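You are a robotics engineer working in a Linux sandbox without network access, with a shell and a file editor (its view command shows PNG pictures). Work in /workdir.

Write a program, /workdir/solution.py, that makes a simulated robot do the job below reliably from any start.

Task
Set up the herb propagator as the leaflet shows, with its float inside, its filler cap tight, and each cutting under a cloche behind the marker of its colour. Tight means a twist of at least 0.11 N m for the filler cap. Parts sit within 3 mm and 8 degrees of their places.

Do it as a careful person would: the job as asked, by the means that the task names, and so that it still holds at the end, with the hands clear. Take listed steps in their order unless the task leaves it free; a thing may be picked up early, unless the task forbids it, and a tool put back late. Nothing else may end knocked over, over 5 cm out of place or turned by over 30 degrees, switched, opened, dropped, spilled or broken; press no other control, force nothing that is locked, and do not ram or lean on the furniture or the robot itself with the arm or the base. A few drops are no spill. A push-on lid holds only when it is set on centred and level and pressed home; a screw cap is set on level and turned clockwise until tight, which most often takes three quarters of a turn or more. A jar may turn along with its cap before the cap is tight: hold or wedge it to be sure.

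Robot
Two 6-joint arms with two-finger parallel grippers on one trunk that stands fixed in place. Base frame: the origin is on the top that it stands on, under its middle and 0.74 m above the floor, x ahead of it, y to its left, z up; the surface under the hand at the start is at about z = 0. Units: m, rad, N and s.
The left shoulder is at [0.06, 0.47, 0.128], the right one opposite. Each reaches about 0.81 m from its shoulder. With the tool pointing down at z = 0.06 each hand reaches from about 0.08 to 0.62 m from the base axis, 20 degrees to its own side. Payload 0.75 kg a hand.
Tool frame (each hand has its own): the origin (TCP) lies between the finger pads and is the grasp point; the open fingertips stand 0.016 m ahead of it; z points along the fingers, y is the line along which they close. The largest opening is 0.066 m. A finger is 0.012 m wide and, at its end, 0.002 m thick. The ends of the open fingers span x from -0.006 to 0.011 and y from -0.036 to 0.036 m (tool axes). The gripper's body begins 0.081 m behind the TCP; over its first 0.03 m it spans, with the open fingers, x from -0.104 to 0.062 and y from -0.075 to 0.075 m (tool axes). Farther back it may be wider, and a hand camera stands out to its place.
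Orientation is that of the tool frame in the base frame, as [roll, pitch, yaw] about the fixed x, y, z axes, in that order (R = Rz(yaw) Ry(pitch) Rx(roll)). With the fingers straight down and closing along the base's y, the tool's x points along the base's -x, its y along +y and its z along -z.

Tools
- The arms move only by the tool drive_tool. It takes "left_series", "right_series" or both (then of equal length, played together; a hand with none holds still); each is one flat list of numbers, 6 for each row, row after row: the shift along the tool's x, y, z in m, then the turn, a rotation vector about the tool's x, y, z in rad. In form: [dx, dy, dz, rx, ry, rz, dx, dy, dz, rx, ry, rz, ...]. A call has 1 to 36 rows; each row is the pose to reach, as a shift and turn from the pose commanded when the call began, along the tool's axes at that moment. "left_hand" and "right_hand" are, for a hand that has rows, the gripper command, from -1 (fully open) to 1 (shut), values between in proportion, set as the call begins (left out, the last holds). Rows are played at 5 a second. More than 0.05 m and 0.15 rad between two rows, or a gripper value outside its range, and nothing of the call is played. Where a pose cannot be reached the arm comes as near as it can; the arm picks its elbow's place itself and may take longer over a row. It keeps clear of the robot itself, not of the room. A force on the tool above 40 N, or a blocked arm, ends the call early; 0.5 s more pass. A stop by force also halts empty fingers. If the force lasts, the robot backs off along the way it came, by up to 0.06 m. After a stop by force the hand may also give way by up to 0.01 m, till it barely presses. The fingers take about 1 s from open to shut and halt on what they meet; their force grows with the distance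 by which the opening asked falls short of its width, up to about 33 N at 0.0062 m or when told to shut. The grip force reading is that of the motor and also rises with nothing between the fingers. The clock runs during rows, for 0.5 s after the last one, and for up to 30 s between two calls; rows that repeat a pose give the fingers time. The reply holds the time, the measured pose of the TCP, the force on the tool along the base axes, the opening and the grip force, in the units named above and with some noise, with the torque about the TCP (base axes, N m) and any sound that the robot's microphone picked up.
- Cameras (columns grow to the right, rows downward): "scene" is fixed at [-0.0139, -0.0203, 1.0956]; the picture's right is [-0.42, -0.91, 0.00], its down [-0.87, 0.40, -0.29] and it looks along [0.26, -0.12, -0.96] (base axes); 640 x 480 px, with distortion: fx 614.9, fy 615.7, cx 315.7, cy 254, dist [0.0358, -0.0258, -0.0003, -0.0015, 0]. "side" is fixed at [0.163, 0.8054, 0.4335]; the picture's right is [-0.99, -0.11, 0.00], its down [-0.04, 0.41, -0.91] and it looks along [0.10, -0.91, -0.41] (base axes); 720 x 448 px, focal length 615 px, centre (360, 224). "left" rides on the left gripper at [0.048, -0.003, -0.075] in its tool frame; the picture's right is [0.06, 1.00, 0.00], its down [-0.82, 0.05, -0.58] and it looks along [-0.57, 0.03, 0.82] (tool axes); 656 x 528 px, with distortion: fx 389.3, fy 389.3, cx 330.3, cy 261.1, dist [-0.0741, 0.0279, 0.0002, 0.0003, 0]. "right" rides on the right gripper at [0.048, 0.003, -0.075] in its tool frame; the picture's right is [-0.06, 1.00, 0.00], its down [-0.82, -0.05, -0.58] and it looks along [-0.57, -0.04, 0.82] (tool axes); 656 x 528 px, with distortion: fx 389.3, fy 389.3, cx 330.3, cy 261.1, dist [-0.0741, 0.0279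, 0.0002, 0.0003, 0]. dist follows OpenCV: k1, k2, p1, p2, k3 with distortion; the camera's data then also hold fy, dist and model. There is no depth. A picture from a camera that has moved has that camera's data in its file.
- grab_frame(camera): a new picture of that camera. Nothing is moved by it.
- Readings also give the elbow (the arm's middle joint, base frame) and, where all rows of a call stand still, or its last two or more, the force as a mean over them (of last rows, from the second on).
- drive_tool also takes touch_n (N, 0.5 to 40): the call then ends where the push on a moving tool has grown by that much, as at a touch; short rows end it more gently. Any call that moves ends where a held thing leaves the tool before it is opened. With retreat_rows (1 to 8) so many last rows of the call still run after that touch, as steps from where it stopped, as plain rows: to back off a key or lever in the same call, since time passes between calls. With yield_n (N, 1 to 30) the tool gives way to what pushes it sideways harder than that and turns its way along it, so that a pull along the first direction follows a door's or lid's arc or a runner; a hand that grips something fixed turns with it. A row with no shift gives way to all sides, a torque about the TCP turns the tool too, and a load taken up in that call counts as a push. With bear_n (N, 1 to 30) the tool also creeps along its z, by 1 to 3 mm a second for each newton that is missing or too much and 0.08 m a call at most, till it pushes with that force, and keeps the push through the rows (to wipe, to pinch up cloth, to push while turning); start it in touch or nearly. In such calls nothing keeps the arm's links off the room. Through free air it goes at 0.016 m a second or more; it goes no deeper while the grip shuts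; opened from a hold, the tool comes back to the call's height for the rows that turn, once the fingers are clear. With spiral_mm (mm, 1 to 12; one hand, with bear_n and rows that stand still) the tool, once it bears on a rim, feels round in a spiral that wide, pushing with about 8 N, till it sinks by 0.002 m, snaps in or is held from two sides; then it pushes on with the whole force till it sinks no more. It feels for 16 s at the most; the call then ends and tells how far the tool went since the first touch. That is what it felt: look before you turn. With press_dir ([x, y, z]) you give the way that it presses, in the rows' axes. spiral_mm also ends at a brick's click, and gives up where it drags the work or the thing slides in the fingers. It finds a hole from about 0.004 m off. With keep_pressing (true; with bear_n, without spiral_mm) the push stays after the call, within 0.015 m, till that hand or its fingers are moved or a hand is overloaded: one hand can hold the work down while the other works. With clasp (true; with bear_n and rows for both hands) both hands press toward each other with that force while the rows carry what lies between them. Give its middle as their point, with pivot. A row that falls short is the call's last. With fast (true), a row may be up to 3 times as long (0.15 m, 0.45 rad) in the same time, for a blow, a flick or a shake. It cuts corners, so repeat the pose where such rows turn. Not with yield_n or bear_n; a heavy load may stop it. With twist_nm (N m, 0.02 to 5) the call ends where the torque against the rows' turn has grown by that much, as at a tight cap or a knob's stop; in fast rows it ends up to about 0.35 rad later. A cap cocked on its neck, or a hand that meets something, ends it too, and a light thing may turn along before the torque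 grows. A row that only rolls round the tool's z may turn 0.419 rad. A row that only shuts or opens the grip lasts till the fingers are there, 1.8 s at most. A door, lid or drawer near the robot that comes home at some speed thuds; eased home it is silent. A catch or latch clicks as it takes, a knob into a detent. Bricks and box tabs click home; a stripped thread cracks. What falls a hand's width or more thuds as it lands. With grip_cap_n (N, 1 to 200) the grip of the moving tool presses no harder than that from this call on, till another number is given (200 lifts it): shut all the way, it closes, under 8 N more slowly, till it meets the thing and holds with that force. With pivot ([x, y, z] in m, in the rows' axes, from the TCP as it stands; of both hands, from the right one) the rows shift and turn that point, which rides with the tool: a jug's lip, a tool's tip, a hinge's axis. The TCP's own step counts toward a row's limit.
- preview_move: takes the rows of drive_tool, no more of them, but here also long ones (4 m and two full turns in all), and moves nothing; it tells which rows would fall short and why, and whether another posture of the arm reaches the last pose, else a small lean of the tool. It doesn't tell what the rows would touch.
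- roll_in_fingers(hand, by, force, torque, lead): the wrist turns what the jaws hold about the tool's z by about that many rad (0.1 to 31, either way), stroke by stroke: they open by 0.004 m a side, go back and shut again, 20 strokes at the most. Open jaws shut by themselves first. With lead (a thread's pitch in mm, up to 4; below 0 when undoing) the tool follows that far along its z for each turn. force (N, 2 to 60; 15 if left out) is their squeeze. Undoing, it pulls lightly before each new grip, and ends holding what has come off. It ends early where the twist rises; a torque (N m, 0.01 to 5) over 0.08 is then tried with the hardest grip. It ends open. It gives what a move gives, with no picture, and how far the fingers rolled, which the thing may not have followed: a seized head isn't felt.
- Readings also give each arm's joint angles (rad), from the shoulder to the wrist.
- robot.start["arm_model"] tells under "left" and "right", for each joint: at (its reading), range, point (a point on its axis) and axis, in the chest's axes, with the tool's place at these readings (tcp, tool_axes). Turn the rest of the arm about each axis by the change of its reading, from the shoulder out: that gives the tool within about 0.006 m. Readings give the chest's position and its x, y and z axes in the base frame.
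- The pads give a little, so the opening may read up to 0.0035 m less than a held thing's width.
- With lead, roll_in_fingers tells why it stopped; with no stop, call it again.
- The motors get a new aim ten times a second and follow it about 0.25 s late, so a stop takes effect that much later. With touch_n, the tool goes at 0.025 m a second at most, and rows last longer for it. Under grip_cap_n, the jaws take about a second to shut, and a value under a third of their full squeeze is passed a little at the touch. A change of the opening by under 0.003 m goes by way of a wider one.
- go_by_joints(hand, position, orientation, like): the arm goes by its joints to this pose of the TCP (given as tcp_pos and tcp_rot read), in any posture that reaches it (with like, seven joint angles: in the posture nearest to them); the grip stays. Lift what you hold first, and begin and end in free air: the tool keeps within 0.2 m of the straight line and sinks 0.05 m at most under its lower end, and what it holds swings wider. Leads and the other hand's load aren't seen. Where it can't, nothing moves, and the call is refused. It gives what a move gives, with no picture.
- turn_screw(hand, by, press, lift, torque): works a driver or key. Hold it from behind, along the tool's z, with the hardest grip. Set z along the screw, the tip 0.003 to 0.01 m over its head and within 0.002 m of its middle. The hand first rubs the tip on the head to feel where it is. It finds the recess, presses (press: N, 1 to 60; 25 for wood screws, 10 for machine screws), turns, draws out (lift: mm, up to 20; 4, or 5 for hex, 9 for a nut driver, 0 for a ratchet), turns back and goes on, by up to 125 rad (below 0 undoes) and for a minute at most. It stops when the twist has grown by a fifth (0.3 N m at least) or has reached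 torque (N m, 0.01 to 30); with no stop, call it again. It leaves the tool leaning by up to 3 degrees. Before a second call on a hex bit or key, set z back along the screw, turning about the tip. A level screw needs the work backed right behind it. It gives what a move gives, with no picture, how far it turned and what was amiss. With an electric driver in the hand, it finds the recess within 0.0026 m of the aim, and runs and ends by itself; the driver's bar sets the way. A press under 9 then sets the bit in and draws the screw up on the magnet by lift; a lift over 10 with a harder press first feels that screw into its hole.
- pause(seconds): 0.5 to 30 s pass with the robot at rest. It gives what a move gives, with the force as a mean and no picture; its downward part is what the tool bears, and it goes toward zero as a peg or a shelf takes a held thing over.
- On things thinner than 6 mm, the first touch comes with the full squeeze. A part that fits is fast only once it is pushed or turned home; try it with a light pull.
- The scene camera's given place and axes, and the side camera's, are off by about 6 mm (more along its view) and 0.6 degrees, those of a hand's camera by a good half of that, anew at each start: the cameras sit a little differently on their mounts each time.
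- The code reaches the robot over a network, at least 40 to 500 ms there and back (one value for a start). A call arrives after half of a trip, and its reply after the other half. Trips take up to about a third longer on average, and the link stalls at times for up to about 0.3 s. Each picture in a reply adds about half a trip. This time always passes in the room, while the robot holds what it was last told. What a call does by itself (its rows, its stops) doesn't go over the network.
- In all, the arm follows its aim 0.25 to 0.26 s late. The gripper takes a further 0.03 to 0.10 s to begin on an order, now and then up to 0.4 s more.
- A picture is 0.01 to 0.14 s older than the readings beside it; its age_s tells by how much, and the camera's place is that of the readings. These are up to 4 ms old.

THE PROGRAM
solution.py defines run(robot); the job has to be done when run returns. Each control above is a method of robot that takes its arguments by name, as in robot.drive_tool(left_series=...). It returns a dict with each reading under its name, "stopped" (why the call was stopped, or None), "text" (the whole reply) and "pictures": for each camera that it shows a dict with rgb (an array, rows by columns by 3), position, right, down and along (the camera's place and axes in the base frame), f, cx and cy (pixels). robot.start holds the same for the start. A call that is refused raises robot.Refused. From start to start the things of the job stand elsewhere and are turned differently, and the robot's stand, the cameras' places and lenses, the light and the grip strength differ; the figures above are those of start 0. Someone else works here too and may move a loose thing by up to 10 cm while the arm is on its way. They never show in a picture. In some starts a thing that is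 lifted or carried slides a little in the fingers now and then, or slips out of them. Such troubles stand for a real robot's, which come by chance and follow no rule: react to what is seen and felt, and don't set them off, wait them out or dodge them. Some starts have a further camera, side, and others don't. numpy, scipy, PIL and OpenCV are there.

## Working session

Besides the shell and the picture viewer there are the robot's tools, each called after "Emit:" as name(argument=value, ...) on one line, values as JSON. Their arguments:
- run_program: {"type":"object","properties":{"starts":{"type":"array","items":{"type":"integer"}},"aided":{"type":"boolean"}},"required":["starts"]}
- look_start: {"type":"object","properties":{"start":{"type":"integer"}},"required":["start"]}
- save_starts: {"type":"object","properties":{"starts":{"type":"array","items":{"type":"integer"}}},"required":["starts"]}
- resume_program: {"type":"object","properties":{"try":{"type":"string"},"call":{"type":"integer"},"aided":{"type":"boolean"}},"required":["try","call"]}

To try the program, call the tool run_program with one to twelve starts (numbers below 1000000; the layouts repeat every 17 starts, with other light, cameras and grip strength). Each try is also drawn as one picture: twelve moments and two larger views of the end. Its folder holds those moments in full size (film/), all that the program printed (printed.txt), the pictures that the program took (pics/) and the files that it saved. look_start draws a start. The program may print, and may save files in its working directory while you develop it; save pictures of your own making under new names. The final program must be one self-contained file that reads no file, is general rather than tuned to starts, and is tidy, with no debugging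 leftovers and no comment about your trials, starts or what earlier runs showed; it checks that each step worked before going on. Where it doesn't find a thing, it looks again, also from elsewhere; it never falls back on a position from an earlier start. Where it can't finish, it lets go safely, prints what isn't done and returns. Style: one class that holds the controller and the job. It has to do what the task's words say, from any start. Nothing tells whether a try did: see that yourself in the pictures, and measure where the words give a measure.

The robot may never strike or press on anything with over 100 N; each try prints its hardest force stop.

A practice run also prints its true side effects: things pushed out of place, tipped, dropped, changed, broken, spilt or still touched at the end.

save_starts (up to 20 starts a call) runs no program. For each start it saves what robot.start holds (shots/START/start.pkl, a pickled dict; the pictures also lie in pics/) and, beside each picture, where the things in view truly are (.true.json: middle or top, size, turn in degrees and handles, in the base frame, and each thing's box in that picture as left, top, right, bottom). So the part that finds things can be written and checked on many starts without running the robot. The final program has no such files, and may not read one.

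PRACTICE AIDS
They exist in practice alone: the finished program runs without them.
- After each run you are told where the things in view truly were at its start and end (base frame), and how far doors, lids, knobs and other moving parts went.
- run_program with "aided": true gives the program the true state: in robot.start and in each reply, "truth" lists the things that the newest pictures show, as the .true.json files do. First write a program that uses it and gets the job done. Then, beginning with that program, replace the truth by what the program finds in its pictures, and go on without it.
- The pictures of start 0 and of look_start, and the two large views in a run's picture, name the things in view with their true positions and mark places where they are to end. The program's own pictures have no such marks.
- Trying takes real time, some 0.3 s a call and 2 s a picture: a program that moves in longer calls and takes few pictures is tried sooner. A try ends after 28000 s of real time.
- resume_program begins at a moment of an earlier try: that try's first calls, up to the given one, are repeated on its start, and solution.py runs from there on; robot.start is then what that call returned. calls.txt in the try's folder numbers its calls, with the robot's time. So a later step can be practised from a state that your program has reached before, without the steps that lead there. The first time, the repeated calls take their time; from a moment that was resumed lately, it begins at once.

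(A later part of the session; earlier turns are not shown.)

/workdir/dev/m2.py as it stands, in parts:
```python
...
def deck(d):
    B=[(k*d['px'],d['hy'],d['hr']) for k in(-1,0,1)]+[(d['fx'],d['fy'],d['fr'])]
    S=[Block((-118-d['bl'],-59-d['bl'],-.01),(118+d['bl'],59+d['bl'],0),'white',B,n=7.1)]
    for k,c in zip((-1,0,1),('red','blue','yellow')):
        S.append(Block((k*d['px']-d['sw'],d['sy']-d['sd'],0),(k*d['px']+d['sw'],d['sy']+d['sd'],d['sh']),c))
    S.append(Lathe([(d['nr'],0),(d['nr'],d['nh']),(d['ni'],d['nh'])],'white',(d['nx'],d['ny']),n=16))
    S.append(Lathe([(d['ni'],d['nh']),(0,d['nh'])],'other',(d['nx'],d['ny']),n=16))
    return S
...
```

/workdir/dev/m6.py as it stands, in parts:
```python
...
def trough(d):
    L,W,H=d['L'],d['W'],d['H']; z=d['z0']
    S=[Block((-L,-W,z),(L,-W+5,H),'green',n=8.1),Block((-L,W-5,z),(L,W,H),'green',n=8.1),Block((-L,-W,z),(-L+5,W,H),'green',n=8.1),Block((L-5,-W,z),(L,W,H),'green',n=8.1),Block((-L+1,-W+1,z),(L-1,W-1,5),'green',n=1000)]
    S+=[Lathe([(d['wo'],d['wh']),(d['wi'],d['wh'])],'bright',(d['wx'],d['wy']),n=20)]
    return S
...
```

Emit:
run_program(starts=[1041,1042,1043,1044,1045,1046,1047,1048,1049,1050,1051,1052])

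```text
start 1041: the program ran to its end; ended at 1065 s after 929 calls; force stops 0; side effects: none; picture: runs/058_start1041/film.png
truly, at the start (base frame, m): stoneware trough middle [0.257, -0.007, 0.031], turned 176.0 degrees; level float middle [0.176, 0.367, 0.048], turned -90.0 degrees; pot deck middle [0.352, 0.283, 0.034], turned -90.0 degrees; net pot middle [0.412, -0.28, 0.032], turned 119.0 degrees; basil cutting middle [0.285, -0.37, 0.047], turned -90.0 degrees; basil marker middle [0.195, -0.29, 0.034], turned -90.0 degrees; cloche middle [0.206, 0.294, 0.051], turned -90.0 degrees; net pot middle [0.058, -0.303, 0.024], turned 90.0 degrees; sage cutting middle [0.285, -0.21, 0.047], turned -90.0 degrees; sage marker middle [0.195, -0.365, 0.034], turned -90.0 degrees; cloche middle [0.167, 0.202, 0.051], turned -90.0 degrees; net pot middle [0.32, -0.136, 0.024], turned 100.0 degrees; oregano cutting middle [0.3, -0.299, 0.047], turned 14.0 degrees; oregano marker middle [0.195, -0.215, 0.034], turned -90.0 degrees; cloche middle [0.255, 0.207, 0.051], turned -90.0 degrees; filler cap middle [0.236, 0.367, 0.016], turned -90.0 degrees
truly, at the end (base frame, m): stoneware trough middle [0.257, -0.008, 0.031], turned 176.0 degrees; level float middle [0.222, 0.026, 0.046], turned -131.0 degrees; pot deck middle [0.257, -0.009, 0.072], turned 176.0 degrees; net pot middle [0.256, -0.028, 0.056], turned 131.0 degrees; basil cutting middle [0.33, -0.034, 0.091], turned -45.0 degrees; basil marker middle [0.334, 0.025, 0.094], turned 176.0 degrees; cloche middle [0.256, -0.029, 0.111], turned -103.0 degrees; net pot middle [0.331, -0.034, 0.056], turned 80.0 degrees; sage cutting middle [0.256, -0.027, 0.091], turned -104.0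 degrees; sage marker middle [0.261, 0.032, 0.094], turned 176.0 degrees; cloche middle [0.181, -0.023, 0.111], turned -104.0 degrees; net pot middle [0.181, -0.022, 0.056], turned 81.0 degrees; oregano cutting middle [0.182, -0.022, 0.091], turned 84.0 degrees; oregano marker middle [0.186, 0.037, 0.094], turned 175.0 degrees; cloche middle [0.332, -0.034, 0.111], turned -117.0 degrees; filler cap middle [0.297, 0.022, 0.085], turned -51.0 degrees
Setback: the yellow cutting doesn't go into its place.
The propagator is set up.

start 1042: the program ran to its end; ended at 1307 s after 1014 calls; force stops 0; side effects: none; picture: runs/058_start1042/film.png
truly, at the start (base frame, m): stoneware trough middle [0.199, 0.042, 0.031], turned 47.0 degrees; level float middle [0.229, 0.407, 0.048], turned -89.0 degrees; pot deck middle [0.406, 0.326, 0.034], turned -89.0 degrees; net pot middle [0.534, -0.386, 0.021], turned -135.0 degrees; basil cutting middle [0.335, -0.32, 0.047], turned -90.0 degrees; basil marker middle [0.245, -0.24, 0.034], turned -90.0 degrees; cloche middle [0.276, 0.332, 0.051], turned -108.0 degrees; net pot middle [0.114, -0.189, 0.024], turned 43.0 degrees; sage cutting middle [0.335, -0.16, 0.047], turned -90.0 degrees; sage marker middle [0.245, -0.315, 0.034], turned -90.0 degrees; cloche middle [0.222, 0.242, 0.051], turned -89.0 degrees; net pot middle [0.527, -0.282, 0.021], turned 50.0 degrees; oregano cutting middle [0.266, -0.257, 0.026], turned -43.0 degrees; oregano marker middle [0.245, -0.165, 0.034], turned -90.0 degrees; cloche middle [0.31, 0.249, 0.051], turned -89.0 degrees; filler cap middle [0.289, 0.408, 0.016], turned -89.0 degrees
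truly, at the end (base frame, m): stoneware trough middle [0.2, 0.04, 0.031], turned 47.0 degrees; level float middle [0.247, 0.047, 0.046], turned -136.0 degrees; pot deck middle [0.199, 0.04, 0.072], turned 47.0 degrees; net pot middle [0.236, 0.107, 0.056], turned -144.0 degrees; basil cutting middle [0.134, -0.003, 0.091], turned -39.0 degrees; basil marker middle [0.177, -0.042, 0.094], turned 47.0 degrees; cloche middle [0.236, 0.107, 0.111], turned -140.0 degrees; net pot middle [0.134, -0.002, 0.056], turned 93.0 degrees; sage cutting middle [0.186, 0.053, 0.091], turned -59.0 degrees; sage marker middle [0.229, 0.012, 0.094], turned 47.0 degrees; cloche middle [0.133, -0.003, 0.111], turned -115.0 degrees; net pot middle [0.186, 0.053, 0.056], turned 139.0 degrees; oregano cutting middle [0.237, 0.108, 0.091], turned -133.0 degrees; oregano marker middle [0.279, 0.068, 0.094], turned 48.0 degrees; cloche middle [0.185, 0.053, 0.111], turned -107.0 degrees; filler cap middle [0.198, -0.011, 0.085], turned -57.0 degrees
The propagator is set up.

start 1043: the program ran to its end; ended at 1334 s after 955 calls; force stops 0; side effects: none; picture: runs/058_start1043/film.png
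truly, at the start (base frame, m): stoneware trough middle [0.261, 0.05, 0.031], turned 112.0 degrees; level float middle [0.221, 0.418, 0.048], turned -89.0 degrees; pot deck middle [0.398, 0.335, 0.034], turned -89.0 degrees; net pot middle [0.2, -0.439, 0.024], turned 113.0 degrees; basil cutting middle [0.335, -0.32, 0.047], turned -90.0 degrees; basil marker middle [0.245, -0.24, 0.034], turned -90.0 degrees; cloche middle [0.253, 0.345, 0.051], turned -89.0 degrees; net pot middle [0.549, -0.253, 0.024], turned -29.0 degrees; sage cutting middle [0.335, -0.16, 0.047], turned -90.0 degrees; sage marker middle [0.245, -0.315, 0.034], turned -90.0 degrees; cloche middle [0.214, 0.252, 0.051], turned -89.0 degrees; net pot middle [0.42, -0.231, 0.032], turned -150.0 degrees; oregano cutting middle [0.335, -0.24, 0.047], turned -90.0 degrees; cloche middle [0.302, 0.259, 0.051], turned -89.0 degrees; filler cap middle [0.281, 0.418, 0.016], turned -89.0 degrees; parts board middle [0.335, -0.24, 0.012], turned -90.0 degrees
truly, at the end (base frame, m): stoneware trough middle [0.261, 0.049, 0.031], turned 112.0 degrees; level float middle [0.275, 0.096, 0.046], turned -136.0 degrees; pot deck middle [0.261, 0.05, 0.072], turned 113.0 degrees; net pot middle [0.215, 0.112, 0.056], turned -57.0 degrees; basil cutting middle [0.271, -0.026, 0.091], turned -39.0 degrees; basil marker middle [0.328, -0.004, 0.094], turned 113.0 degrees; cloche middle [0.272, -0.027, 0.111], turned -116.0 degrees; net pot middle [0.244, 0.043, 0.056], turned -64.0 degrees; sage cutting middle [0.245, 0.043, 0.091], turned 155.0 degrees; sage marker middle [0.298, 0.065, 0.094], turned 113.0 degrees; cloche middle [0.243, 0.042, 0.111], turned -89.0 degrees; net pot middle [0.272, -0.026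, 0.056], turned -116.0 degrees; oregano cutting middle [0.215, 0.112, 0.091], turned -177.0 degrees; oregano marker middle [0.268, 0.133, 0.094], turned 113.0 degrees; cloche middle [0.215, 0.112, 0.111], turned -114.0 degrees; filler cap middle [0.307, 0.028, 0.085], turned -9.0 degrees
Setback: the right arm would fall short.
Setback: the right arm would fall short.
The propagator is set up.

start 1044: the program ran to its end; ended at 1565 s after 1063 calls; force stops 0; side effects: none; picture: runs/058_start1044/film.png
truly, at the start (base frame, m): stoneware trough middle [0.23, -0.011, 0.031], turned 80.0 degrees; level float middle [0.231, 0.358, 0.048], turned -91.0 degrees; pot deck middle [0.444, 0.364, 0.027], turned -1.0 degrees; net pot middle [0.44, -0.482, 0.021], turned -179.0 degrees; basil cutting middle [0.335, -0.37, 0.047], turned -90.0 degrees; basil marker middle [0.245, -0.29, 0.034], turned -90.0 degrees; cloche middle [0.261, 0.285, 0.051], turned -91.0 degrees; net pot middle [0.495, -0.303, 0.024], turned -16.0 degrees; sage cutting middle [0.335, -0.21, 0.047], turned -90.0 degrees; sage marker middle [0.245, -0.365, 0.034], turned -90.0 degrees; cloche middle [0.22, 0.193, 0.051], turned -91.0 degrees; net pot middle [0.403, -0.103, 0.024], turned 105.0 degrees; oregano cutting middle [0.335, -0.289, 0.047], turned -90.0 degrees; oregano marker middle [0.245, -0.215, 0.034], turned -90.0 degrees; cloche middle [0.308, 0.198, 0.051], turned -91.0 degrees; filler cap middle [0.291, 0.358, 0.016], turned -91.0 degrees
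truly, at the end (base frame, m): stoneware trough middle [0.23, -0.011, 0.031], turned 80.0 degrees; level float middle [0.267, 0.021, 0.046], turned -138.0 degrees; pot deck middle [0.23, -0.01, 0.072], turned 80.0 degrees; net pot middle [0.224, 0.068, 0.056], turned -130.0 degrees; basil cutting middle [0.199, -0.08, 0.091], turned 24.0 degrees; basil marker middle [0.256, -0.091, 0.094], turned 80.0 degrees; cloche middle [0.211, -0.006, 0.111], turned -108.0 degrees; net pot middle [0.211, -0.007, 0.056], turned -160.0 degrees; sage cutting middle [0.212, -0.007, 0.091], turned -59.0 degrees; sage marker middle [0.269, -0.016, 0.094], turned 81.0 degrees; cloche middle [0.223, 0.068, 0.111], turned -101.0 degrees; net pot middle [0.199, -0.08, 0.056], turned 95.0 degrees; oregano cutting middle [0.225, 0.068, 0.091], turned -45.0 degrees; oregano marker middle [0.283, 0.056, 0.094], turned 80.0 degrees; cloche middle [0.199, -0.08, 0.111], turned -117.0 degrees; filler cap middle [0.257, -0.053, 0.085], turned -22.0 degrees
Setback: the red cutting doesn't go into its place.
Setback: the red cutting doesn't go into its place.
Setback: the blue cutting doesn't sit right.
Setback: the fingers closed to 42.5 mm on the blue cutting.
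Setback: the blue marker isn't where it was.
Setback: the blue marker isn't where it was.
Setback: the blue marker isn't where it was.
The propagator is set up.

start 1045: the program ran to its end; ended at 1560 s after 1102 calls; force stops 0; side effects: none; picture: runs/058_start1045/film.png
truly, at the start (base frame, m): stoneware trough middle [0.286, 0.008, 0.031], turned -92.0 degrees; level float middle [0.185, 0.365, 0.048], turned -90.0 degrees; pot deck middle [0.36, 0.28, 0.034], turned -90.0 degrees; net pot middle [0.275, -0.508, 0.024], turned -53.0 degrees; basil cutting middle [0.367, -0.304, 0.026], turned -116.0 degrees; basil marker middle [0.195, -0.29, 0.034], turned -90.0 degrees; cloche middle [0.215, 0.292, 0.051], turned -90.0 degrees; net pot middle [0.177, -0.035, 0.024], turned 7.0 degrees; sage cutting middle [0.285, -0.21, 0.047], turned -90.0 degrees; sage marker middle [0.195, -0.365, 0.034], turned -90.0 degrees; cloche middle [0.175, 0.2, 0.051], turned -90.0 degrees; net pot middle [0.511, -0.294, 0.024], turned -68.0 degrees; oregano cutting middle [0.285, -0.289, 0.047], turned -89.0 degrees; oregano marker middle [0.195, -0.215, 0.034], turned -90.0 degrees; cloche middle [0.263, 0.205, 0.051], turned -90.0 degrees; filler cap middle [0.245, 0.365, 0.016], turned -90.0 degrees
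truly, at the end (base frame, m): stoneware trough middle [0.287, 0.006, 0.031], turned -92.0 degrees; level float middle [0.256, -0.029, 0.046], turned -112.0 degrees; pot deck middle [0.286, 0.006, 0.072], turned -92.0 degrees; net pot middle [0.305, 0.005, 0.056], turned 93.0 degrees; basil cutting middle [0.308, 0.08, 0.091], turned 36.0 degrees; basil marker middle [0.248, 0.082, 0.094], turned -92.0 degrees; cloche middle [0.306, 0.005, 0.111], turned -41.0 degrees; net pot middle [0.308, 0.08, 0.056], turned 16.0 degrees; sage cutting middle [0.306, 0.006, 0.091], turned -74.0 degrees; sage marker middle [0.247, 0.007, 0.094], turned -92.0 degrees; cloche middle [0.304, -0.07, 0.111], turned -113.0 degrees; net pot middle [0.303, -0.071, 0.056], turned -22.0 degrees; oregano cutting middle [0.303, -0.07, 0.091], turned -89.0 degrees; oregano marker middle [0.244, -0.068, 0.094], turned -92.0 degrees; cloche middle [0.308, 0.08, 0.111], turned -92.0 degrees; filler cap middle [0.254, 0.044, 0.085], turned -176.0 degrees
Setback: the left arm's move was cut short (stopped in row 9 (left hand): the held thing left the tool).
Setback: the cloche doesn't go into its place.
Setback: the cloche doesn't sit right.
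Setback: the blue marker isn't where it was.
Setback: the blue marker doesn't go into its place.
Setback: the blue marker doesn't go into its place.
Setback: the blue marker doesn't go into its place.
The propagator is set up.

start 1046: the program ran to its end; ended at 1656 s after 991 calls; force stops 0; side effects: none; picture: runs/058_start1046/film.png
truly, at the start (base frame, m): stoneware trough middle [0.237, -0.038, 0.031], turned -14.0 degrees; level float middle [0.226, 0.325, 0.048], turned -90.0 degrees; pot deck middle [0.401, 0.24, 0.034], turned -90.0 degrees; net pot middle [0.589, -0.307, 0.024], turned 0.0 degrees; basil cutting middle [0.308, -0.378, 0.047], turned -122.0 degrees; basil marker middle [0.229, -0.282, 0.034], turned -97.0 degrees; cloche middle [0.256, 0.252, 0.051], turned -90.0 degrees; net pot middle [0.186, -0.252, 0.032], turned -95.0 degrees; sage cutting middle [0.328, -0.214, 0.047], turned -97.0 degrees; sage marker middle [0.22, -0.357, 0.034], turned -97.0 degrees; cloche middle [0.216, 0.16, 0.051], turned -90.0 degrees; net pot middle [0.508, -0.352, 0.024], turned -146.0 degrees; oregano cutting middle [0.318, -0.293, 0.047], turned -97.0 degrees; oregano marker middle [0.238, -0.208, 0.034], turned -97.0 degrees; cloche middle [0.304, 0.165, 0.051], turned -90.0 degrees; filler cap middle [0.297, 0.326, 0.016], turned -144.0 degrees
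truly, at the end (base frame, m): stoneware trough middle [0.237, -0.038, 0.031], turned -14.0 degrees; level float middle [0.265, -0.077, 0.046], turned -124.0 degrees; pot deck middle [0.237, -0.039, 0.072], turned -14.0 degrees; net pot middle [0.314, -0.039, 0.056], turned 33.0 degrees; basil cutting middle [0.169, -0.002, 0.091], turned -115.0 degrees; basil marker middle [0.155, -0.06, 0.094], turned -14.0 degrees; cloche middle [0.168, -0.002, 0.111], turned -100.0 degrees; net pot middle [0.242, -0.02, 0.056], turned -61.0 degrees; sage cutting middle [0.241, -0.02, 0.091], turned -74.0 degrees; sage marker middle [0.227, -0.078, 0.094], turned -14.0 degrees; cloche middle [0.314, -0.038, 0.111], turned -96.0 degrees; net pot middle [0.169, -0.003, 0.056], turned -77.0 degrees; oregano cutting middle [0.313, -0.039, 0.091], turned 0.0 degrees; oregano marker middle [0.3, -0.096, 0.094], turned -14.0 degrees; cloche middle [0.242, -0.02, 0.111], turned -112.0 degrees; filler cap middle [0.192, -0.063, 0.085], turned -69.0 degrees
Setback: the cap doesn't go into its place.
Setback: the yellow cutting doesn't go into its place.
Setback: the left arm's move was cut short (stopped in row 1 (left hand): the held thing left the tool).
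Setback: the cloche doesn't sit right.
The propagator is set up.

start 1047: the program ran to its end; ended at 1263 s after 987 calls; force stops 0; side effects: none; picture: runs/058_start1047/film.png
truly, at the start (base frame, m): stoneware trough middle [0.276, 0.022, 0.031], turned 177.0 degrees; level float middle [0.163, 0.347, 0.048], turned -84.0 degrees; pot deck middle [0.346, 0.28, 0.034], turned -84.0 degrees; net pot middle [0.2, -0.096, 0.024], turned 99.0 degrees; basil cutting middle [0.285, -0.37, 0.047], turned -90.0 degrees; basil marker middle [0.195, -0.29, 0.034], turned -90.0 degrees; cloche middle [0.2, 0.277, 0.051], turned -84.0 degrees; net pot middle [0.366, -0.101, 0.024], turned -42.0 degrees; sage cutting middle [0.285, -0.21, 0.047], turned -90.0 degrees; sage marker middle [0.195, -0.365, 0.034], turned -90.0 degrees; cloche middle [0.17, 0.182, 0.051], turned -84.0 degrees; net pot middle [0.088, -0.308, 0.021], turned -105.0 degrees; oregano cutting middle [0.285, -0.289, 0.047], turned -90.0 degrees; oregano marker middle [0.195, -0.215, 0.034], turned -90.0 degrees; cloche middle [0.257, 0.195, 0.051], turned -84.0 degrees; filler cap middle [0.223, 0.353, 0.016], turned -84.0 degrees
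truly, at the end (base frame, m): stoneware trough middle [0.277, 0.021, 0.031], turned 176.0 degrees; level float middle [0.243, 0.053, 0.046], turned -97.0 degrees; pot deck middle [0.277, 0.02, 0.072], turned 176.0 degrees; net pot middle [0.35, -0.003, 0.056], turned 124.0 degrees; basil cutting middle [0.35, -0.002, 0.091], turned -82.0 degrees; basil marker middle [0.355, 0.055, 0.094], turned 176.0 degrees; cloche middle [0.277, 0.001, 0.111], turned -102.0 degrees; net pot middle [0.277, 0.001, 0.056], turned -86.0 degrees; sage cutting middle [0.277, 0.0, 0.091], turned -114.0 degrees; sage marker middle [0.28, 0.06, 0.094], turned 176.0 degrees; cloche middle [0.201, 0.008, 0.111], turned -91.0 degrees; net pot middle [0.201, 0.007, 0.056], turned 51.0 degrees; oregano cutting middle [0.201, 0.007, 0.091], turned -72.0 degrees; oregano marker middle [0.206, 0.065, 0.094], turned 176.0 degrees; cloche middle [0.35, -0.003, 0.111], turned -90.0 degrees; filler cap middle [0.317, 0.052, 0.085], turned 3.0 degrees
Setback: the cloche doesn't sit right.
Setback: the red marker doesn't go into its place.
The propagator is set up.

start 1048: the program ran to its end; ended at 1035 s after 861 calls; force stops 0; side effects: none; picture: runs/058_start1048/film.png
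truly, at the start (base frame, m): stoneware trough middle [0.32, 0.04, 0.031], turned -84.0 degrees; level float middle [0.173, 0.414, 0.048], turned -86.0 degrees; pot deck middle [0.353, 0.34, 0.034], turned -86.0 degrees; net pot middle [0.094, -0.244, 0.021], turned 96.0 degrees; basil cutting middle [0.285, -0.32, 0.047], turned -90.0 degrees; basil marker middle [0.195, -0.24, 0.034], turned -90.0 degrees; cloche middle [0.189, 0.337, 0.051], turned 8.0 degrees; net pot middle [0.145, -0.036, 0.024], turned 139.0 degrees; sage cutting middle [0.285, -0.16, 0.047], turned -90.0 degrees; sage marker middle [0.195, -0.315, 0.034], turned -90.0 degrees; cloche middle [0.173, 0.248, 0.051], turned -86.0 degrees; net pot middle [0.277, -0.429, 0.021], turned -34.0 degrees; oregano cutting middle [0.285, -0.239, 0.047], turned -90.0 degrees; oregano marker middle [0.195, -0.165, 0.034], turned -90.0 degrees; cloche middle [0.261, 0.259, 0.051], turned -86.0 degrees; filler cap middle [0.233, 0.417, 0.016], turned -86.0 degrees
truly, at the end (base frame, m): stoneware trough middle [0.32, 0.04, 0.031], turned -84.0 degrees; level float middle [0.295, -0.001, 0.046], turned -98.0 degrees; pot deck middle [0.32, 0.039, 0.072], turned -84.0 degrees; net pot middle [0.338, 0.041, 0.056], turned 64.0 degrees; basil cutting middle [0.332, 0.115, 0.091], turned 29.0 degrees; basil marker middle [0.272, 0.11, 0.094], turned -84.0 degrees; cloche middle [0.339, 0.04, 0.111], turned 2.0 degrees; net pot middle [0.331, 0.115, 0.056], turned -123.0 degrees; sage cutting middle [0.339, 0.041, 0.091], turned 168.0 degrees; sage marker middle [0.28, 0.035, 0.094], turned -85.0 degrees; cloche middle [0.331, 0.116, 0.111], turned -77.0 degrees; net pot middle [0.347, -0.034, 0.056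], turned 17.0 degrees; oregano cutting middle [0.347, -0.034, 0.091], turned -93.0 degrees; oregano marker middle [0.287, -0.04, 0.094], turned -84.0 degrees; cloche middle [0.347, -0.034, 0.111], turned -128.0 degrees; filler cap middle [0.282, 0.073, 0.085], turned -160.0 degrees
Setback: the left arm would fall short.
Setback: the left arm would fall short.
Setback: the pot has swung in the fingers.
The propagator is set up.

start 1049: the program ran to its end; ended at 1108 s after 875 calls; force stops 0; side effects: none; picture: runs/058_start1049/film.png
truly, at the start (base frame, m): stoneware trough middle [0.257, -0.004, 0.031], turned -91.0 degrees; level float middle [0.235, 0.365, 0.048], turned -90.0 degrees; pot deck middle [0.41, 0.28, 0.034], turned -90.0 degrees; net pot middle [0.139, -0.239, 0.021], turned -49.0 degrees; basil cutting middle [0.335, -0.37, 0.047], turned -91.0 degrees; basil marker middle [0.245, -0.29, 0.034], turned -90.0 degrees; cloche middle [0.265, 0.292, 0.051], turned -90.0 degrees; net pot middle [0.093, -0.327, 0.024], turned -14.0 degrees; sage cutting middle [0.335, -0.21, 0.047], turned -90.0 degrees; sage marker middle [0.245, -0.365, 0.034], turned -90.0 degrees; cloche middle [0.225, 0.2, 0.051], turned -90.0 degrees; net pot middle [0.436, 0.068, 0.024], turned 20.0 degrees; oregano cutting middle [0.369, -0.348, 0.026], turned 35.0 degrees; oregano marker middle [0.245, -0.215, 0.034], turned -90.0 degrees; cloche middle [0.313, 0.205, 0.051], turned -90.0 degrees; filler cap middle [0.295, 0.365, 0.016], turned -90.0 degrees
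truly, at the end (base frame, m): stoneware trough middle [0.257, -0.004, 0.031], turned -90.0 degrees; level float middle [0.227, -0.042, 0.046], turned -133.0 degrees; pot deck middle [0.257, -0.004, 0.072], turned -90.0 degrees; net pot middle [0.276, -0.078, 0.056], turned -58.0 degrees; basil cutting middle [0.276, 0.071, 0.091], turned 139.0 degrees; basil marker middle [0.216, 0.072, 0.094], turned -90.0 degrees; cloche middle [0.276, -0.08, 0.111], turned 88.0 degrees; net pot middle [0.275, -0.004, 0.056], turned -128.0 degrees; sage cutting middle [0.275, -0.005, 0.091], turned -68.0 degrees; sage marker middle [0.217, -0.003, 0.094], turned -90.0 degrees; cloche middle [0.275, 0.071, 0.111], turned -101.0 degrees; net pot middle [0.277, 0.071, 0.056], turned -70.0 degrees; oregano cutting middle [0.276, -0.078, 0.091], turned -127.0 degrees; oregano marker middle [0.216, -0.079, 0.094], turned -90.0 degrees; cloche middle [0.275, -0.004, 0.111], turned -109.0 degrees; filler cap middle [0.223, 0.034, 0.085], turned -19.0 degrees
Setback: the left arm's move was cut short (stopped in row 7 (left hand): the held thing left the tool).
The propagator is set up.

start 1050: the program ran to its end; ended at 1245 s after 940 calls; force stops 0; side effects: none; picture: runs/058_start1050/film.png
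truly, at the start (base frame, m): stoneware trough middle [0.217, 0.078, 0.031], turned 167.0 degrees; level float middle [0.235, 0.415, 0.048], turned -90.0 degrees; pot deck middle [0.41, 0.33, 0.034], turned -90.0 degrees; net pot middle [0.395, -0.415, 0.024], turned 101.0 degrees; basil cutting middle [0.335, -0.32, 0.047], turned -90.0 degrees; basil marker middle [0.245, -0.24, 0.034], turned -90.0 degrees; cloche middle [0.265, 0.342, 0.051], turned -90.0 degrees; net pot middle [0.441, -0.044, 0.021], turned -141.0 degrees; sage cutting middle [0.335, -0.16, 0.047], turned -90.0 degrees; sage marker middle [0.245, -0.315, 0.034], turned -90.0 degrees; cloche middle [0.225, 0.25, 0.051], turned -90.0 degrees; net pot middle [0.486, -0.418, 0.021], turned 15.0 degrees; oregano cutting middle [0.335, -0.239, 0.047], turned -90.0 degrees; oregano marker middle [0.245, -0.165, 0.034], turned -90.0 degrees; cloche middle [0.313, 0.255, 0.051], turned -90.0 degrees; filler cap middle [0.295, 0.415, 0.016], turned -90.0 degrees
truly, at the end (base frame, m): stoneware trough middle [0.219, 0.076, 0.031], turned 166.0 degrees; level float middle [0.189, 0.115, 0.046], turned -139.0 degrees; pot deck middle [0.219, 0.076, 0.072], turned 166.0 degrees; net pot middle [0.288, 0.04, 0.056], turned 151.0 degrees; basil cutting middle [0.288, 0.04, 0.091], turned -50.0 degrees; basil marker middle [0.302, 0.097, 0.094], turned 166.0 degrees; cloche middle [0.216, 0.057, 0.111], turned -132.0 degrees; net pot middle [0.141, 0.076, 0.056], turned 146.0 degrees; sage cutting middle [0.215, 0.058, 0.091], turned 56.0 degrees; sage marker middle [0.228, 0.116, 0.094], turned 166.0 degrees; cloche middle [0.287, 0.039, 0.111], turned -93.0 degrees; net pot middle [0.215, 0.057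, 0.056], turned 102.0 degrees; oregano cutting middle [0.141, 0.076, 0.091], turned -15.0 degrees; oregano marker middle [0.157, 0.133, 0.094], turned 166.0 degrees; cloche middle [0.142, 0.076, 0.111], turned -139.0 degrees; filler cap middle [0.264, 0.1, 0.085], turned -180.0 degrees
Setback: the cloche doesn't sit right.
The propagator is set up.

start 1051: the program ran to its end; ended at 1198 s after 878 calls; force stops 0; side effects: none; picture: runs/058_start1051/film.png
truly, at the start (base frame, m): stoneware trough middle [0.181, 0.048, 0.031], turned 92.0 degrees; level float middle [0.22, 0.41, 0.048], turned -88.0 degrees; pot deck middle [0.397, 0.33, 0.034], turned -88.0 degrees; net pot middle [0.562, -0.326, 0.024], turned -71.0 degrees; basil cutting middle [0.326, -0.307, 0.047], turned -92.0 degrees; basil marker middle [0.24, -0.224, 0.034], turned -92.0 degrees; cloche middle [0.252, 0.338, 0.051], turned -88.0 degrees; net pot middle [0.115, -0.235, 0.024], turned 40.0 degrees; sage cutting middle [0.332, -0.148, 0.047], turned -92.0 degrees; sage marker middle [0.237, -0.299, 0.034], turned -92.0 degrees; cloche middle [0.214, 0.244, 0.051], turned -88.0 degrees; net pot middle [0.438, -0.256, 0.032], turned 163.0 degrees; oregano cutting middle [0.329, -0.227, 0.047], turned -92.0 degrees; oregano marker middle [0.242, -0.149, 0.034], turned -92.0 degrees; cloche middle [0.302, 0.252, 0.051], turned -88.0 degrees; filler cap middle [0.298, 0.403, 0.016], turned -11.0 degrees
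truly, at the end (base frame, m): stoneware trough middle [0.181, 0.048, 0.031], turned 92.0 degrees; level float middle [0.209, 0.087, 0.046], turned -144.0 degrees; pot deck middle [0.18, 0.048, 0.072], turned 92.0 degrees; net pot middle [0.159, 0.123, 0.056], turned -26.0 degrees; basil cutting middle [0.165, -0.027, 0.091], turned -56.0 degrees; basil marker middle [0.221, -0.026, 0.094], turned 92.0 degrees; cloche middle [0.161, 0.049, 0.111], turned -123.0 degrees; net pot middle [0.161, 0.047, 0.056], turned 85.0 degrees; sage cutting middle [0.16, 0.047, 0.091], turned -74.0 degrees; sage marker middle [0.22, 0.05, 0.094], turned 92.0 degrees; cloche middle [0.163, -0.027, 0.111], turned -104.0 degrees; net pot middle [0.164, -0.027, 0.056], turned 166.0 degrees; oregano cutting middle [0.159, 0.123, 0.091], turned 155.0 degrees; oregano marker middle [0.217, 0.125, 0.094], turned 92.0 degrees; cloche middle [0.159, 0.123, 0.111], turned -121.0 degrees; filler cap middle [0.216, 0.012, 0.085], turned 38.0 degrees
The propagator is set up.

start 1052: the program ran to its end; ended at 1120 s after 928 calls; force stops 0; side effects: none; picture: runs/058_start1052/film.png
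truly, at the start (base frame, m): stoneware trough middle [0.26, -0.007, 0.031], turned 117.0 degrees; level float middle [0.227, 0.368, 0.048], turned -91.0 degrees; pot deck middle [0.401, 0.281, 0.034], turned -91.0 degrees; net pot middle [0.117, -0.297, 0.024], turned 83.0 degrees; basil cutting middle [0.341, -0.463, 0.018], turned 135.0 degrees; basil marker middle [0.245, -0.29, 0.034], turned -90.0 degrees; cloche middle [0.256, 0.295, 0.051], turned -91.0 degrees; net pot middle [0.14, -0.189, 0.021], turned 100.0 degrees; sage cutting middle [0.335, -0.21, 0.047], turned -90.0 degrees; sage marker middle [0.245, -0.365, 0.034], turned -90.0 degrees; cloche middle [0.215, 0.203, 0.051], turned -91.0 degrees; net pot middle [0.506, -0.312, 0.024], turned -52.0 degrees; oregano cutting middle [0.335, -0.289, 0.047], turned -90.0 degrees; oregano marker middle [0.245, -0.215, 0.034], turned -90.0 degrees; cloche middle [0.303, 0.207, 0.051], turned -91.0 degrees; filler cap middle [0.287, 0.368, 0.016], turned -91.0 degrees
truly, at the end (base frame, m): stoneware trough middle [0.262, -0.005, 0.031], turned 118.0 degrees; level float middle [0.27, 0.042, 0.046], turned -124.0 degrees; pot deck middle [0.262, -0.005, 0.072], turned 118.0 degrees; net pot middle [0.245, -0.014, 0.056], turned -1.0 degrees; basil cutting middle [0.28, -0.08, 0.091], turned -23.0 degrees; basil marker middle [0.333, -0.052, 0.094], turned 118.0 degrees; cloche middle [0.281, -0.079, 0.111], turned -93.0 degrees; net pot middle [0.21, 0.053, 0.056], turned -58.0 degrees; sage cutting middle [0.244, -0.014, 0.091], turned -68.0 degrees; sage marker middle [0.297, 0.014, 0.094], turned 118.0 degrees; cloche middle [0.209, 0.053, 0.111], turned -108.0 degrees; net pot middle [0.28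, -0.08, 0.056], turned -9.0 degrees; oregano cutting middle [0.21, 0.052, 0.091], turned 109.0 degrees; oregano marker middle [0.262, 0.081, 0.094], turned 118.0 degrees; cloche middle [0.245, -0.014, 0.111], turned -110.0 degrees; filler cap middle [0.309, -0.022, 0.085], turned -10.0 degrees
Setback: the right arm's move was cut short (stopped in row 10 (right hand): the held thing left the tool).
The propagator is set up.
```

```bash
cd /workdir; ls runs/058_start1045 runs/058_start1045/film; cat > tmp/g058.py <<'EOF'
import numpy as np
# trough(x,y,yaw) float deck(x,y,yaw) | pots | cuttings b,s,o | markers b,s,o | cloches | cap   (mm)
D={
1041:"257 -8 176 222 26 257 -9 176  256 -28 331 -34 181 -22  330 -34 256 -27 182 -22  334 25 261 32 186 37  256 -29 181 -23 332 -34  297 22",
1042:"200 40 47 247 47 199 40 47  236 107 134 -2 186 53  134 -3 186 53 237 108  177 -42 229 12 279 68  236 107 133 -3 185 53  198 -11",
1043:"261 49 112 275 96 261 50 113  215 112 244 43 272 -26  271 -26 245 43 215 112  328 -4 298 65 268 133  272 -27 243 42 215 112  307 28",
1044:"230 -11 80 267 21 230 -10 80  224 68 211 -7 199 -80  199 -80 212 -7 225 68  256 -91 269 -16 283 56  211 -6 223 68 199 -80  257 -53",
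1045:"287 6 -92 256 -29 286 6 -92  305 5 308 80 303 -71  308 80 306 6 303 -70  248 82 247 7 244 -68  306 5 304 -70 308 80  254 44",
1046:"237 -38 -14 265 -77 237 -39 -14  314 -39 242 -20 169 -3  169 -2 241 -20 313 -39  155 -60 227 -78 300 -96  168 -2 314 -38 242 -20  192 -63",
1047:"277 21 176 243 53 277 20 176  350 -3 277 1 201 7  350 -2 277 0 201 7  355 55 280 60 206 65  277 1 201 8 350 -3  317 52",
1048:"320 40 -84 295 -1 320 39 -84  338 41 331 115 347 -34  332 115 339 41 347 -34  272 110 280 35 287 -40  339 40 331 116 347 -34  282 73",
1049:"257 -4 -90 227 -42 257 -4 -90  276 -78 275 -4 277 71  276 71 275 -5 276 -78  216 72 217 -3 216 -79  276 -80 275 71 275 -4  223 34",
1050:"219 76 166 189 115 219 76 166  288 40 141 76 215 57  288 40 215 58 141 76  302 97 228 116 157 133  216 57 287 39 142 76  264 100",
1051:"181 48 92 209 87 180 48 92  159 123 161 47 164 -27  165 -27 160 47 159 123  221 -26 220 50 217 125  161 49 163 -27 159 123  216 12",
1052:"262 -5 118 270 42 262 -5 118  245 -14 210 53 280 -80  280 -80 244 -14 210 52  333 -52 297 14 262 81  281 -79 209 53 245 -14  309 -22"}
for n,s in D.items():
    v=list(map(float,s.split())); c=lambda i:complex(v[i],v[i+1])
    T=lambda z:(z-c(0))*np.exp(-1j*np.radians(v[2])); K=lambda z:(z-c(5))*np.exp(-1j*np.radians(v[7]))
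    X=(-75,0,75); free=lambda i0:max(min(abs(K(c(i0+2*k))-complex(x,19)) for k in range(3)) for x in X)
    own=lambda i0,y:max(abs(K(c(i0+2*k))-complex(x,y)) for k,x in enumerate(X))
    print(n,'float %.1f deck %.1f pots %.1f cuttings %.1f markers %.1f cloches %.1f cap %.1f'%(abs(T(c(3))-(37.5-30j)),abs(T(c(5))),free(8),own(14,19),own(20,-40),free(26),abs(K(c(32))-(-37.5-34j))))
EOF
python tmp/g058.py; python - <<'EOF'
import cv2,glob,numpy as np
ims=[]
for n in range(1041,1053):
    f=sorted(p for p in glob.glob(f'/workdir/runs/058_start{n}/pics/*') if p.endswith(('.png','.jpg')))
    f.sort(key=lambda p:int(p.split('/')[-1].split('_')[0]))
    im=cv2.resize(cv2.imread(f[-2]),(410,330)); cv2.putText(im,str(n),(5,22),0,.7,(0,255,255),2); ims.append(im)
cv2.imwrite('/workdir/tmp/ends058.png',np.vstack([np.hstack(ims[i:i+4]) for i in (0,4,8)]))
EOF
```

```text
runs/058_start1045:
calls.txt
film
film.png
pics
printed.txt
solution.py

runs/058_start1045/film:
00_0s.png
01_47s.png
02_113s.png
03_160s.png
04_223s.png
05_368s.png
06_516s.png
07_795s.png
08_930s.png
09_1094s.png
10_1350s.png
11_1560s.png
1041 float 1.5 deck 1.0 pots 1.0 cuttings 1.4 markers 1.6 cloches 1.7 cap 0.4
1042 float 0.5 deck 1.0 pots 0.9 cuttings 1.1 markers 1.0 cloches 1.5 cap 0.5
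1043 float 1.0 deck 1.0 pots 0.9 cuttings 1.9 markers 1.7 cloches 1.0 cap 0.8
1044 float 1.0 deck 1.0 pots 0.9 cuttings 1.1 markers 1.1 cloches 1.6 cap 0.2
1045 float 1.5 deck 1.0 pots 1.5 cuttings 1.2 markers 1.1 cloches 1.7 cap 0.9
1046 float 1.4 deck 1.0 pots 0.7 cuttings 1.4 markers 0.6 cloches 0.9 cap 0.4
1047 float 1.4 deck 1.0 pots 1.3 cuttings 2.2 markers 1.0 cloches 1.7 cap 0.7
1048 float 1.1 deck 1.0 pots 0.9 cuttings 1.1 markers 1.1 cloches 1.0 cap 0.4
1049 float 0.5 deck 0.0 pots 1.0 cuttings 1.4 markers 1.4 cloches 1.0 cap 0.5
1050 float 1.2 deck 0.0 pots 1.0 cuttings 1.0 markers 1.4 cloches 1.7 cap 0.4
1051 float 0.8 deck 1.0 pots 0.9 cuttings 1.5 markers 1.7 cloches 1.7 cap 0.8
1052 float 0.9 deck 0.0 pots 0.7 cuttings 1.2 markers 1.0 cloches 1.3 cap 0.6
```

View /workdir/tmp/ends058.png

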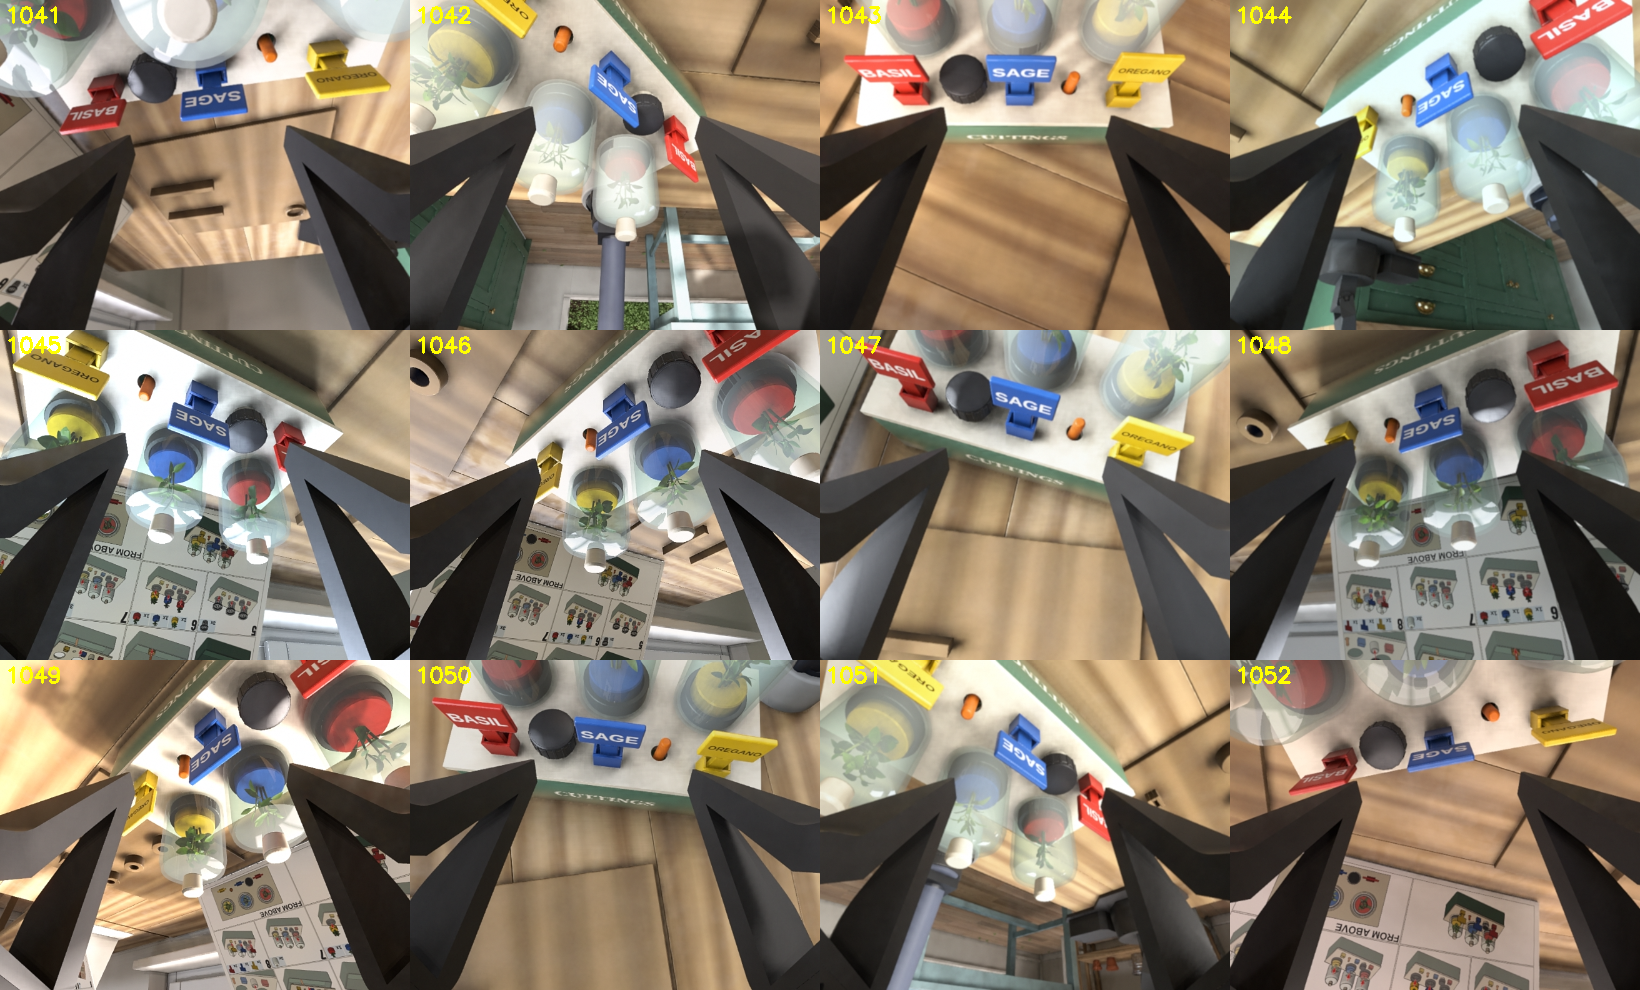

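```bash
cd /workdir; python - <<'EOF'
import cv2,glob,numpy as np
def pics(run):
    f=[p for p in glob.glob(f'/workdir/runs/{run}/pics/*') if p.endswith(('.png','.jpg'))]
    return sorted((int(p.split('/')[-1].split('_')[0]),p) for p in f)
def tile(p,t):
    im=cv2.resize(cv2.imread(p),(380,305)); cv2.putText(im,t,(5,22),0,.7,(0,255,255),2); return im
rows=[]
for n in (1045,1046,1049,1052):
    run=f'058_start{n}'; C=[l.split() for l in open(f'/workdir/runs/{run}/calls.txt') if l[0].isdigit()]
    names=[c[-1] for c in C]
    hits=[int(C[i][0]) for i in range(8,len(C)-4) if names[i:i+4]==['go_by_joints']*4 and names[i-1]!='go_by_joints']
    P=pics(run); print(n,hits,[k for k,_ in P][-5:],len(C))
    grabs=[int(c[0]) for c in C if c[-1]=='grab_frame']; own=[p for k,p in P if k>0]
    print(len(grabs),len(own))
    i=sum(g<hits[0] for g in grabs)
    rows.append(np.hstack([tile(own[j],f'{n} #{grabs[j]}') for j in (i-1,i,i+1,i+3)]))
P=pics('057_start1034'); rows.append(np.hstack([tile(p,'057') for _,p in P[-4:]]))
cv2.imwrite('/workdir/tmp/slips058.png',np.vstack(rows))
EOF
```

```text
1045 [634] [1152, 1154, 1156, 1158, 1160] 1102
209 209
1046 [649] [1034, 1036, 1038, 1040, 1042] 991
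178 178
1049 [662] [919, 921, 923, 925, 927] 875
168 168
1052 [467] [973, 975, 977, 979, 982] 928
168 168
```

View /workdir/tmp/slips058.png

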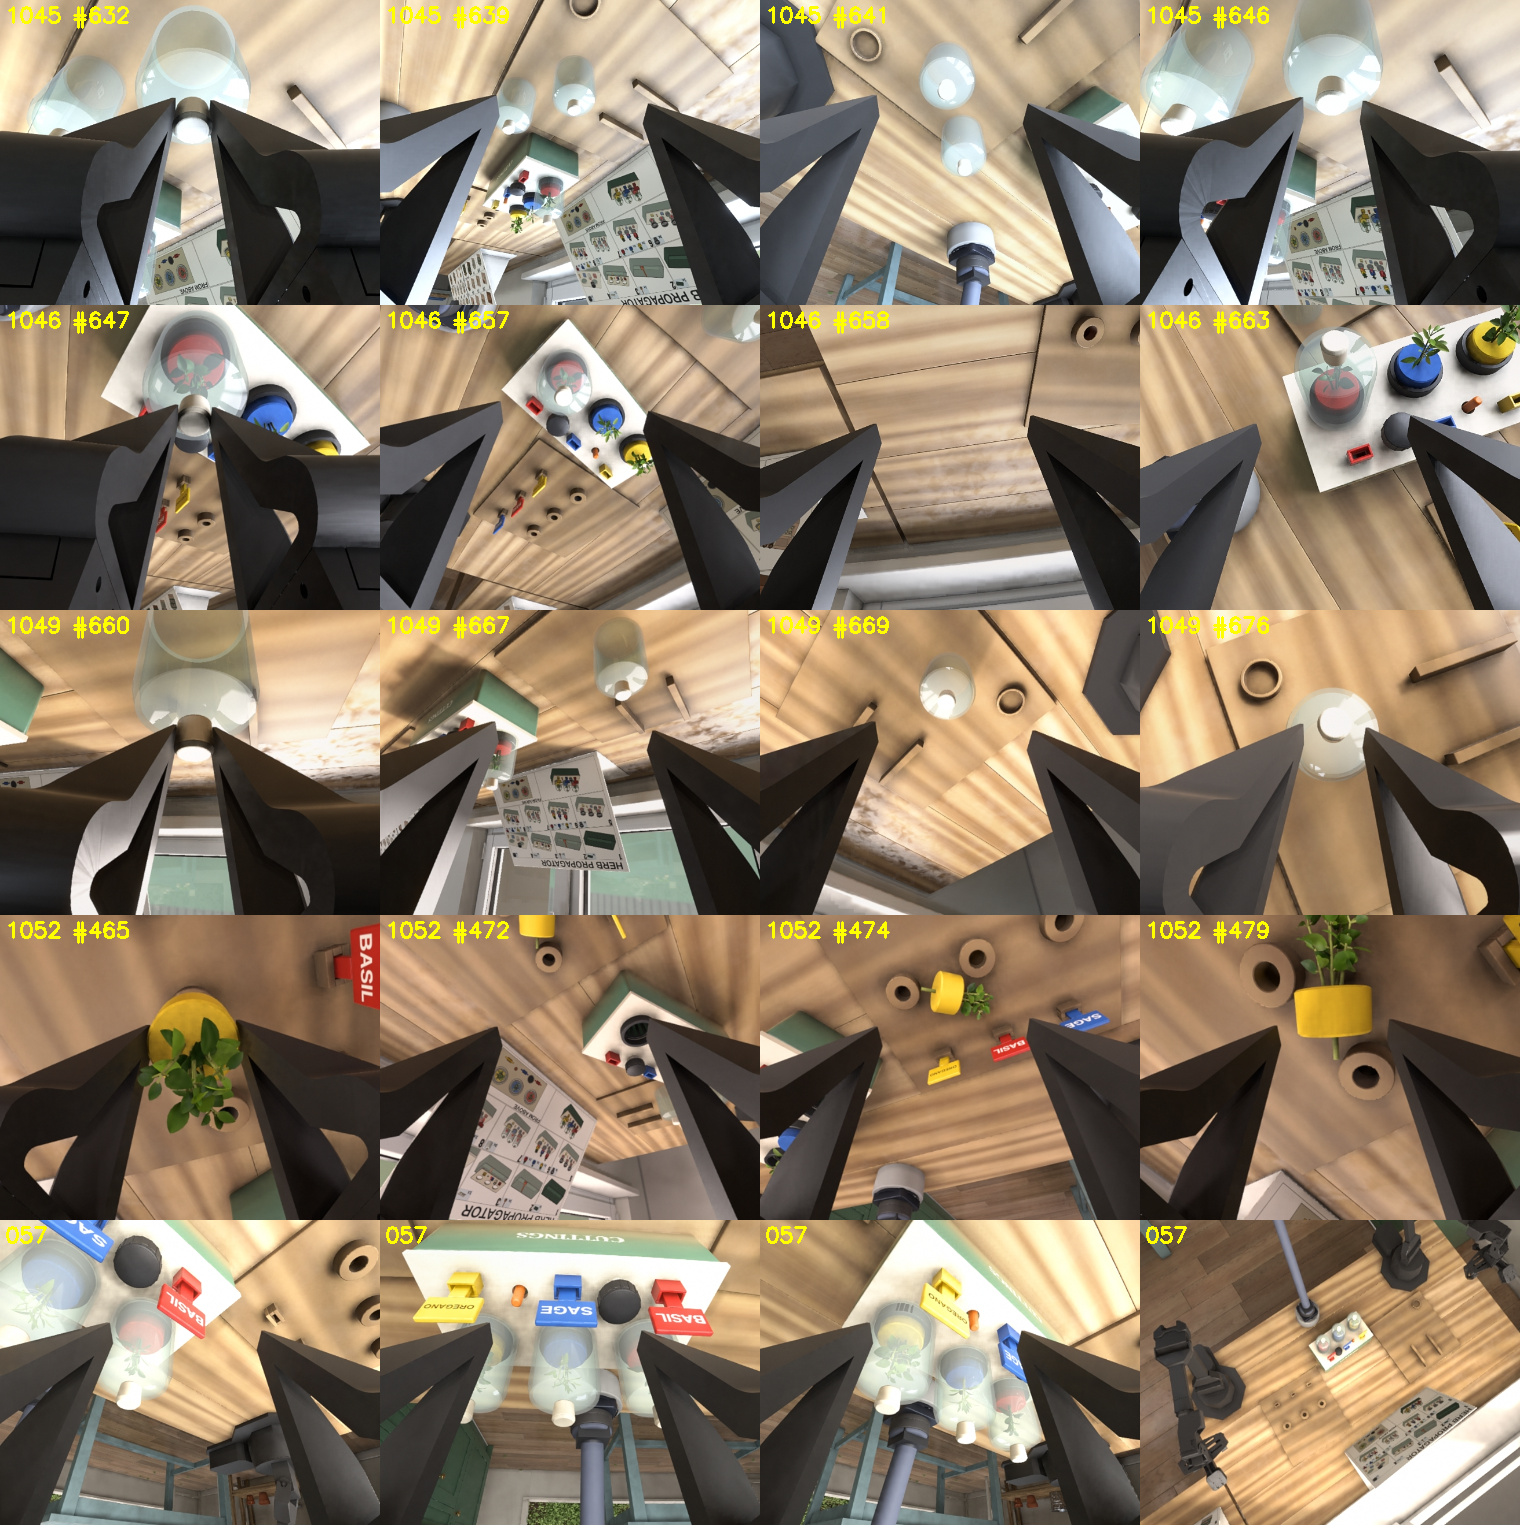

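```bash
cd /workdir; cmp solution.py runs/058_start1052/solution.py && echo "solution.py is the tried one"; grep -c "^class " solution.py; grep -nE "open\(|pickle|truth|/workdir|imwrite" solution.py; python - <<'EOF'
import cv2,glob,numpy as np
def pics(run):
    f=[p for p in glob.glob(f'/workdir/runs/{run}/pics/*') if p.endswith(('.png','.jpg'))]
    return sorted((int(p.split('/')[-1].split('_')[0]),p) for p in f)
def tile(p,t):
    im=cv2.resize(cv2.imread(p),(225,180)); cv2.putText(im,t,(3,16),0,.5,(0,255,255),2); return im
T=[]
for n,a in ((1044,66),(1045,78)):
    P=pics(f'058_start{n}'); T+=[tile(p,f'{n} {k}') for k,p in P[-a::2][:24]]
cv2.imwrite('/workdir/tmp/m.png',np.vstack([np.hstack(T[i:i+8]) for i in range(0,48,8)]))
EOF
```

```text
solution.py is the tried one
1
```

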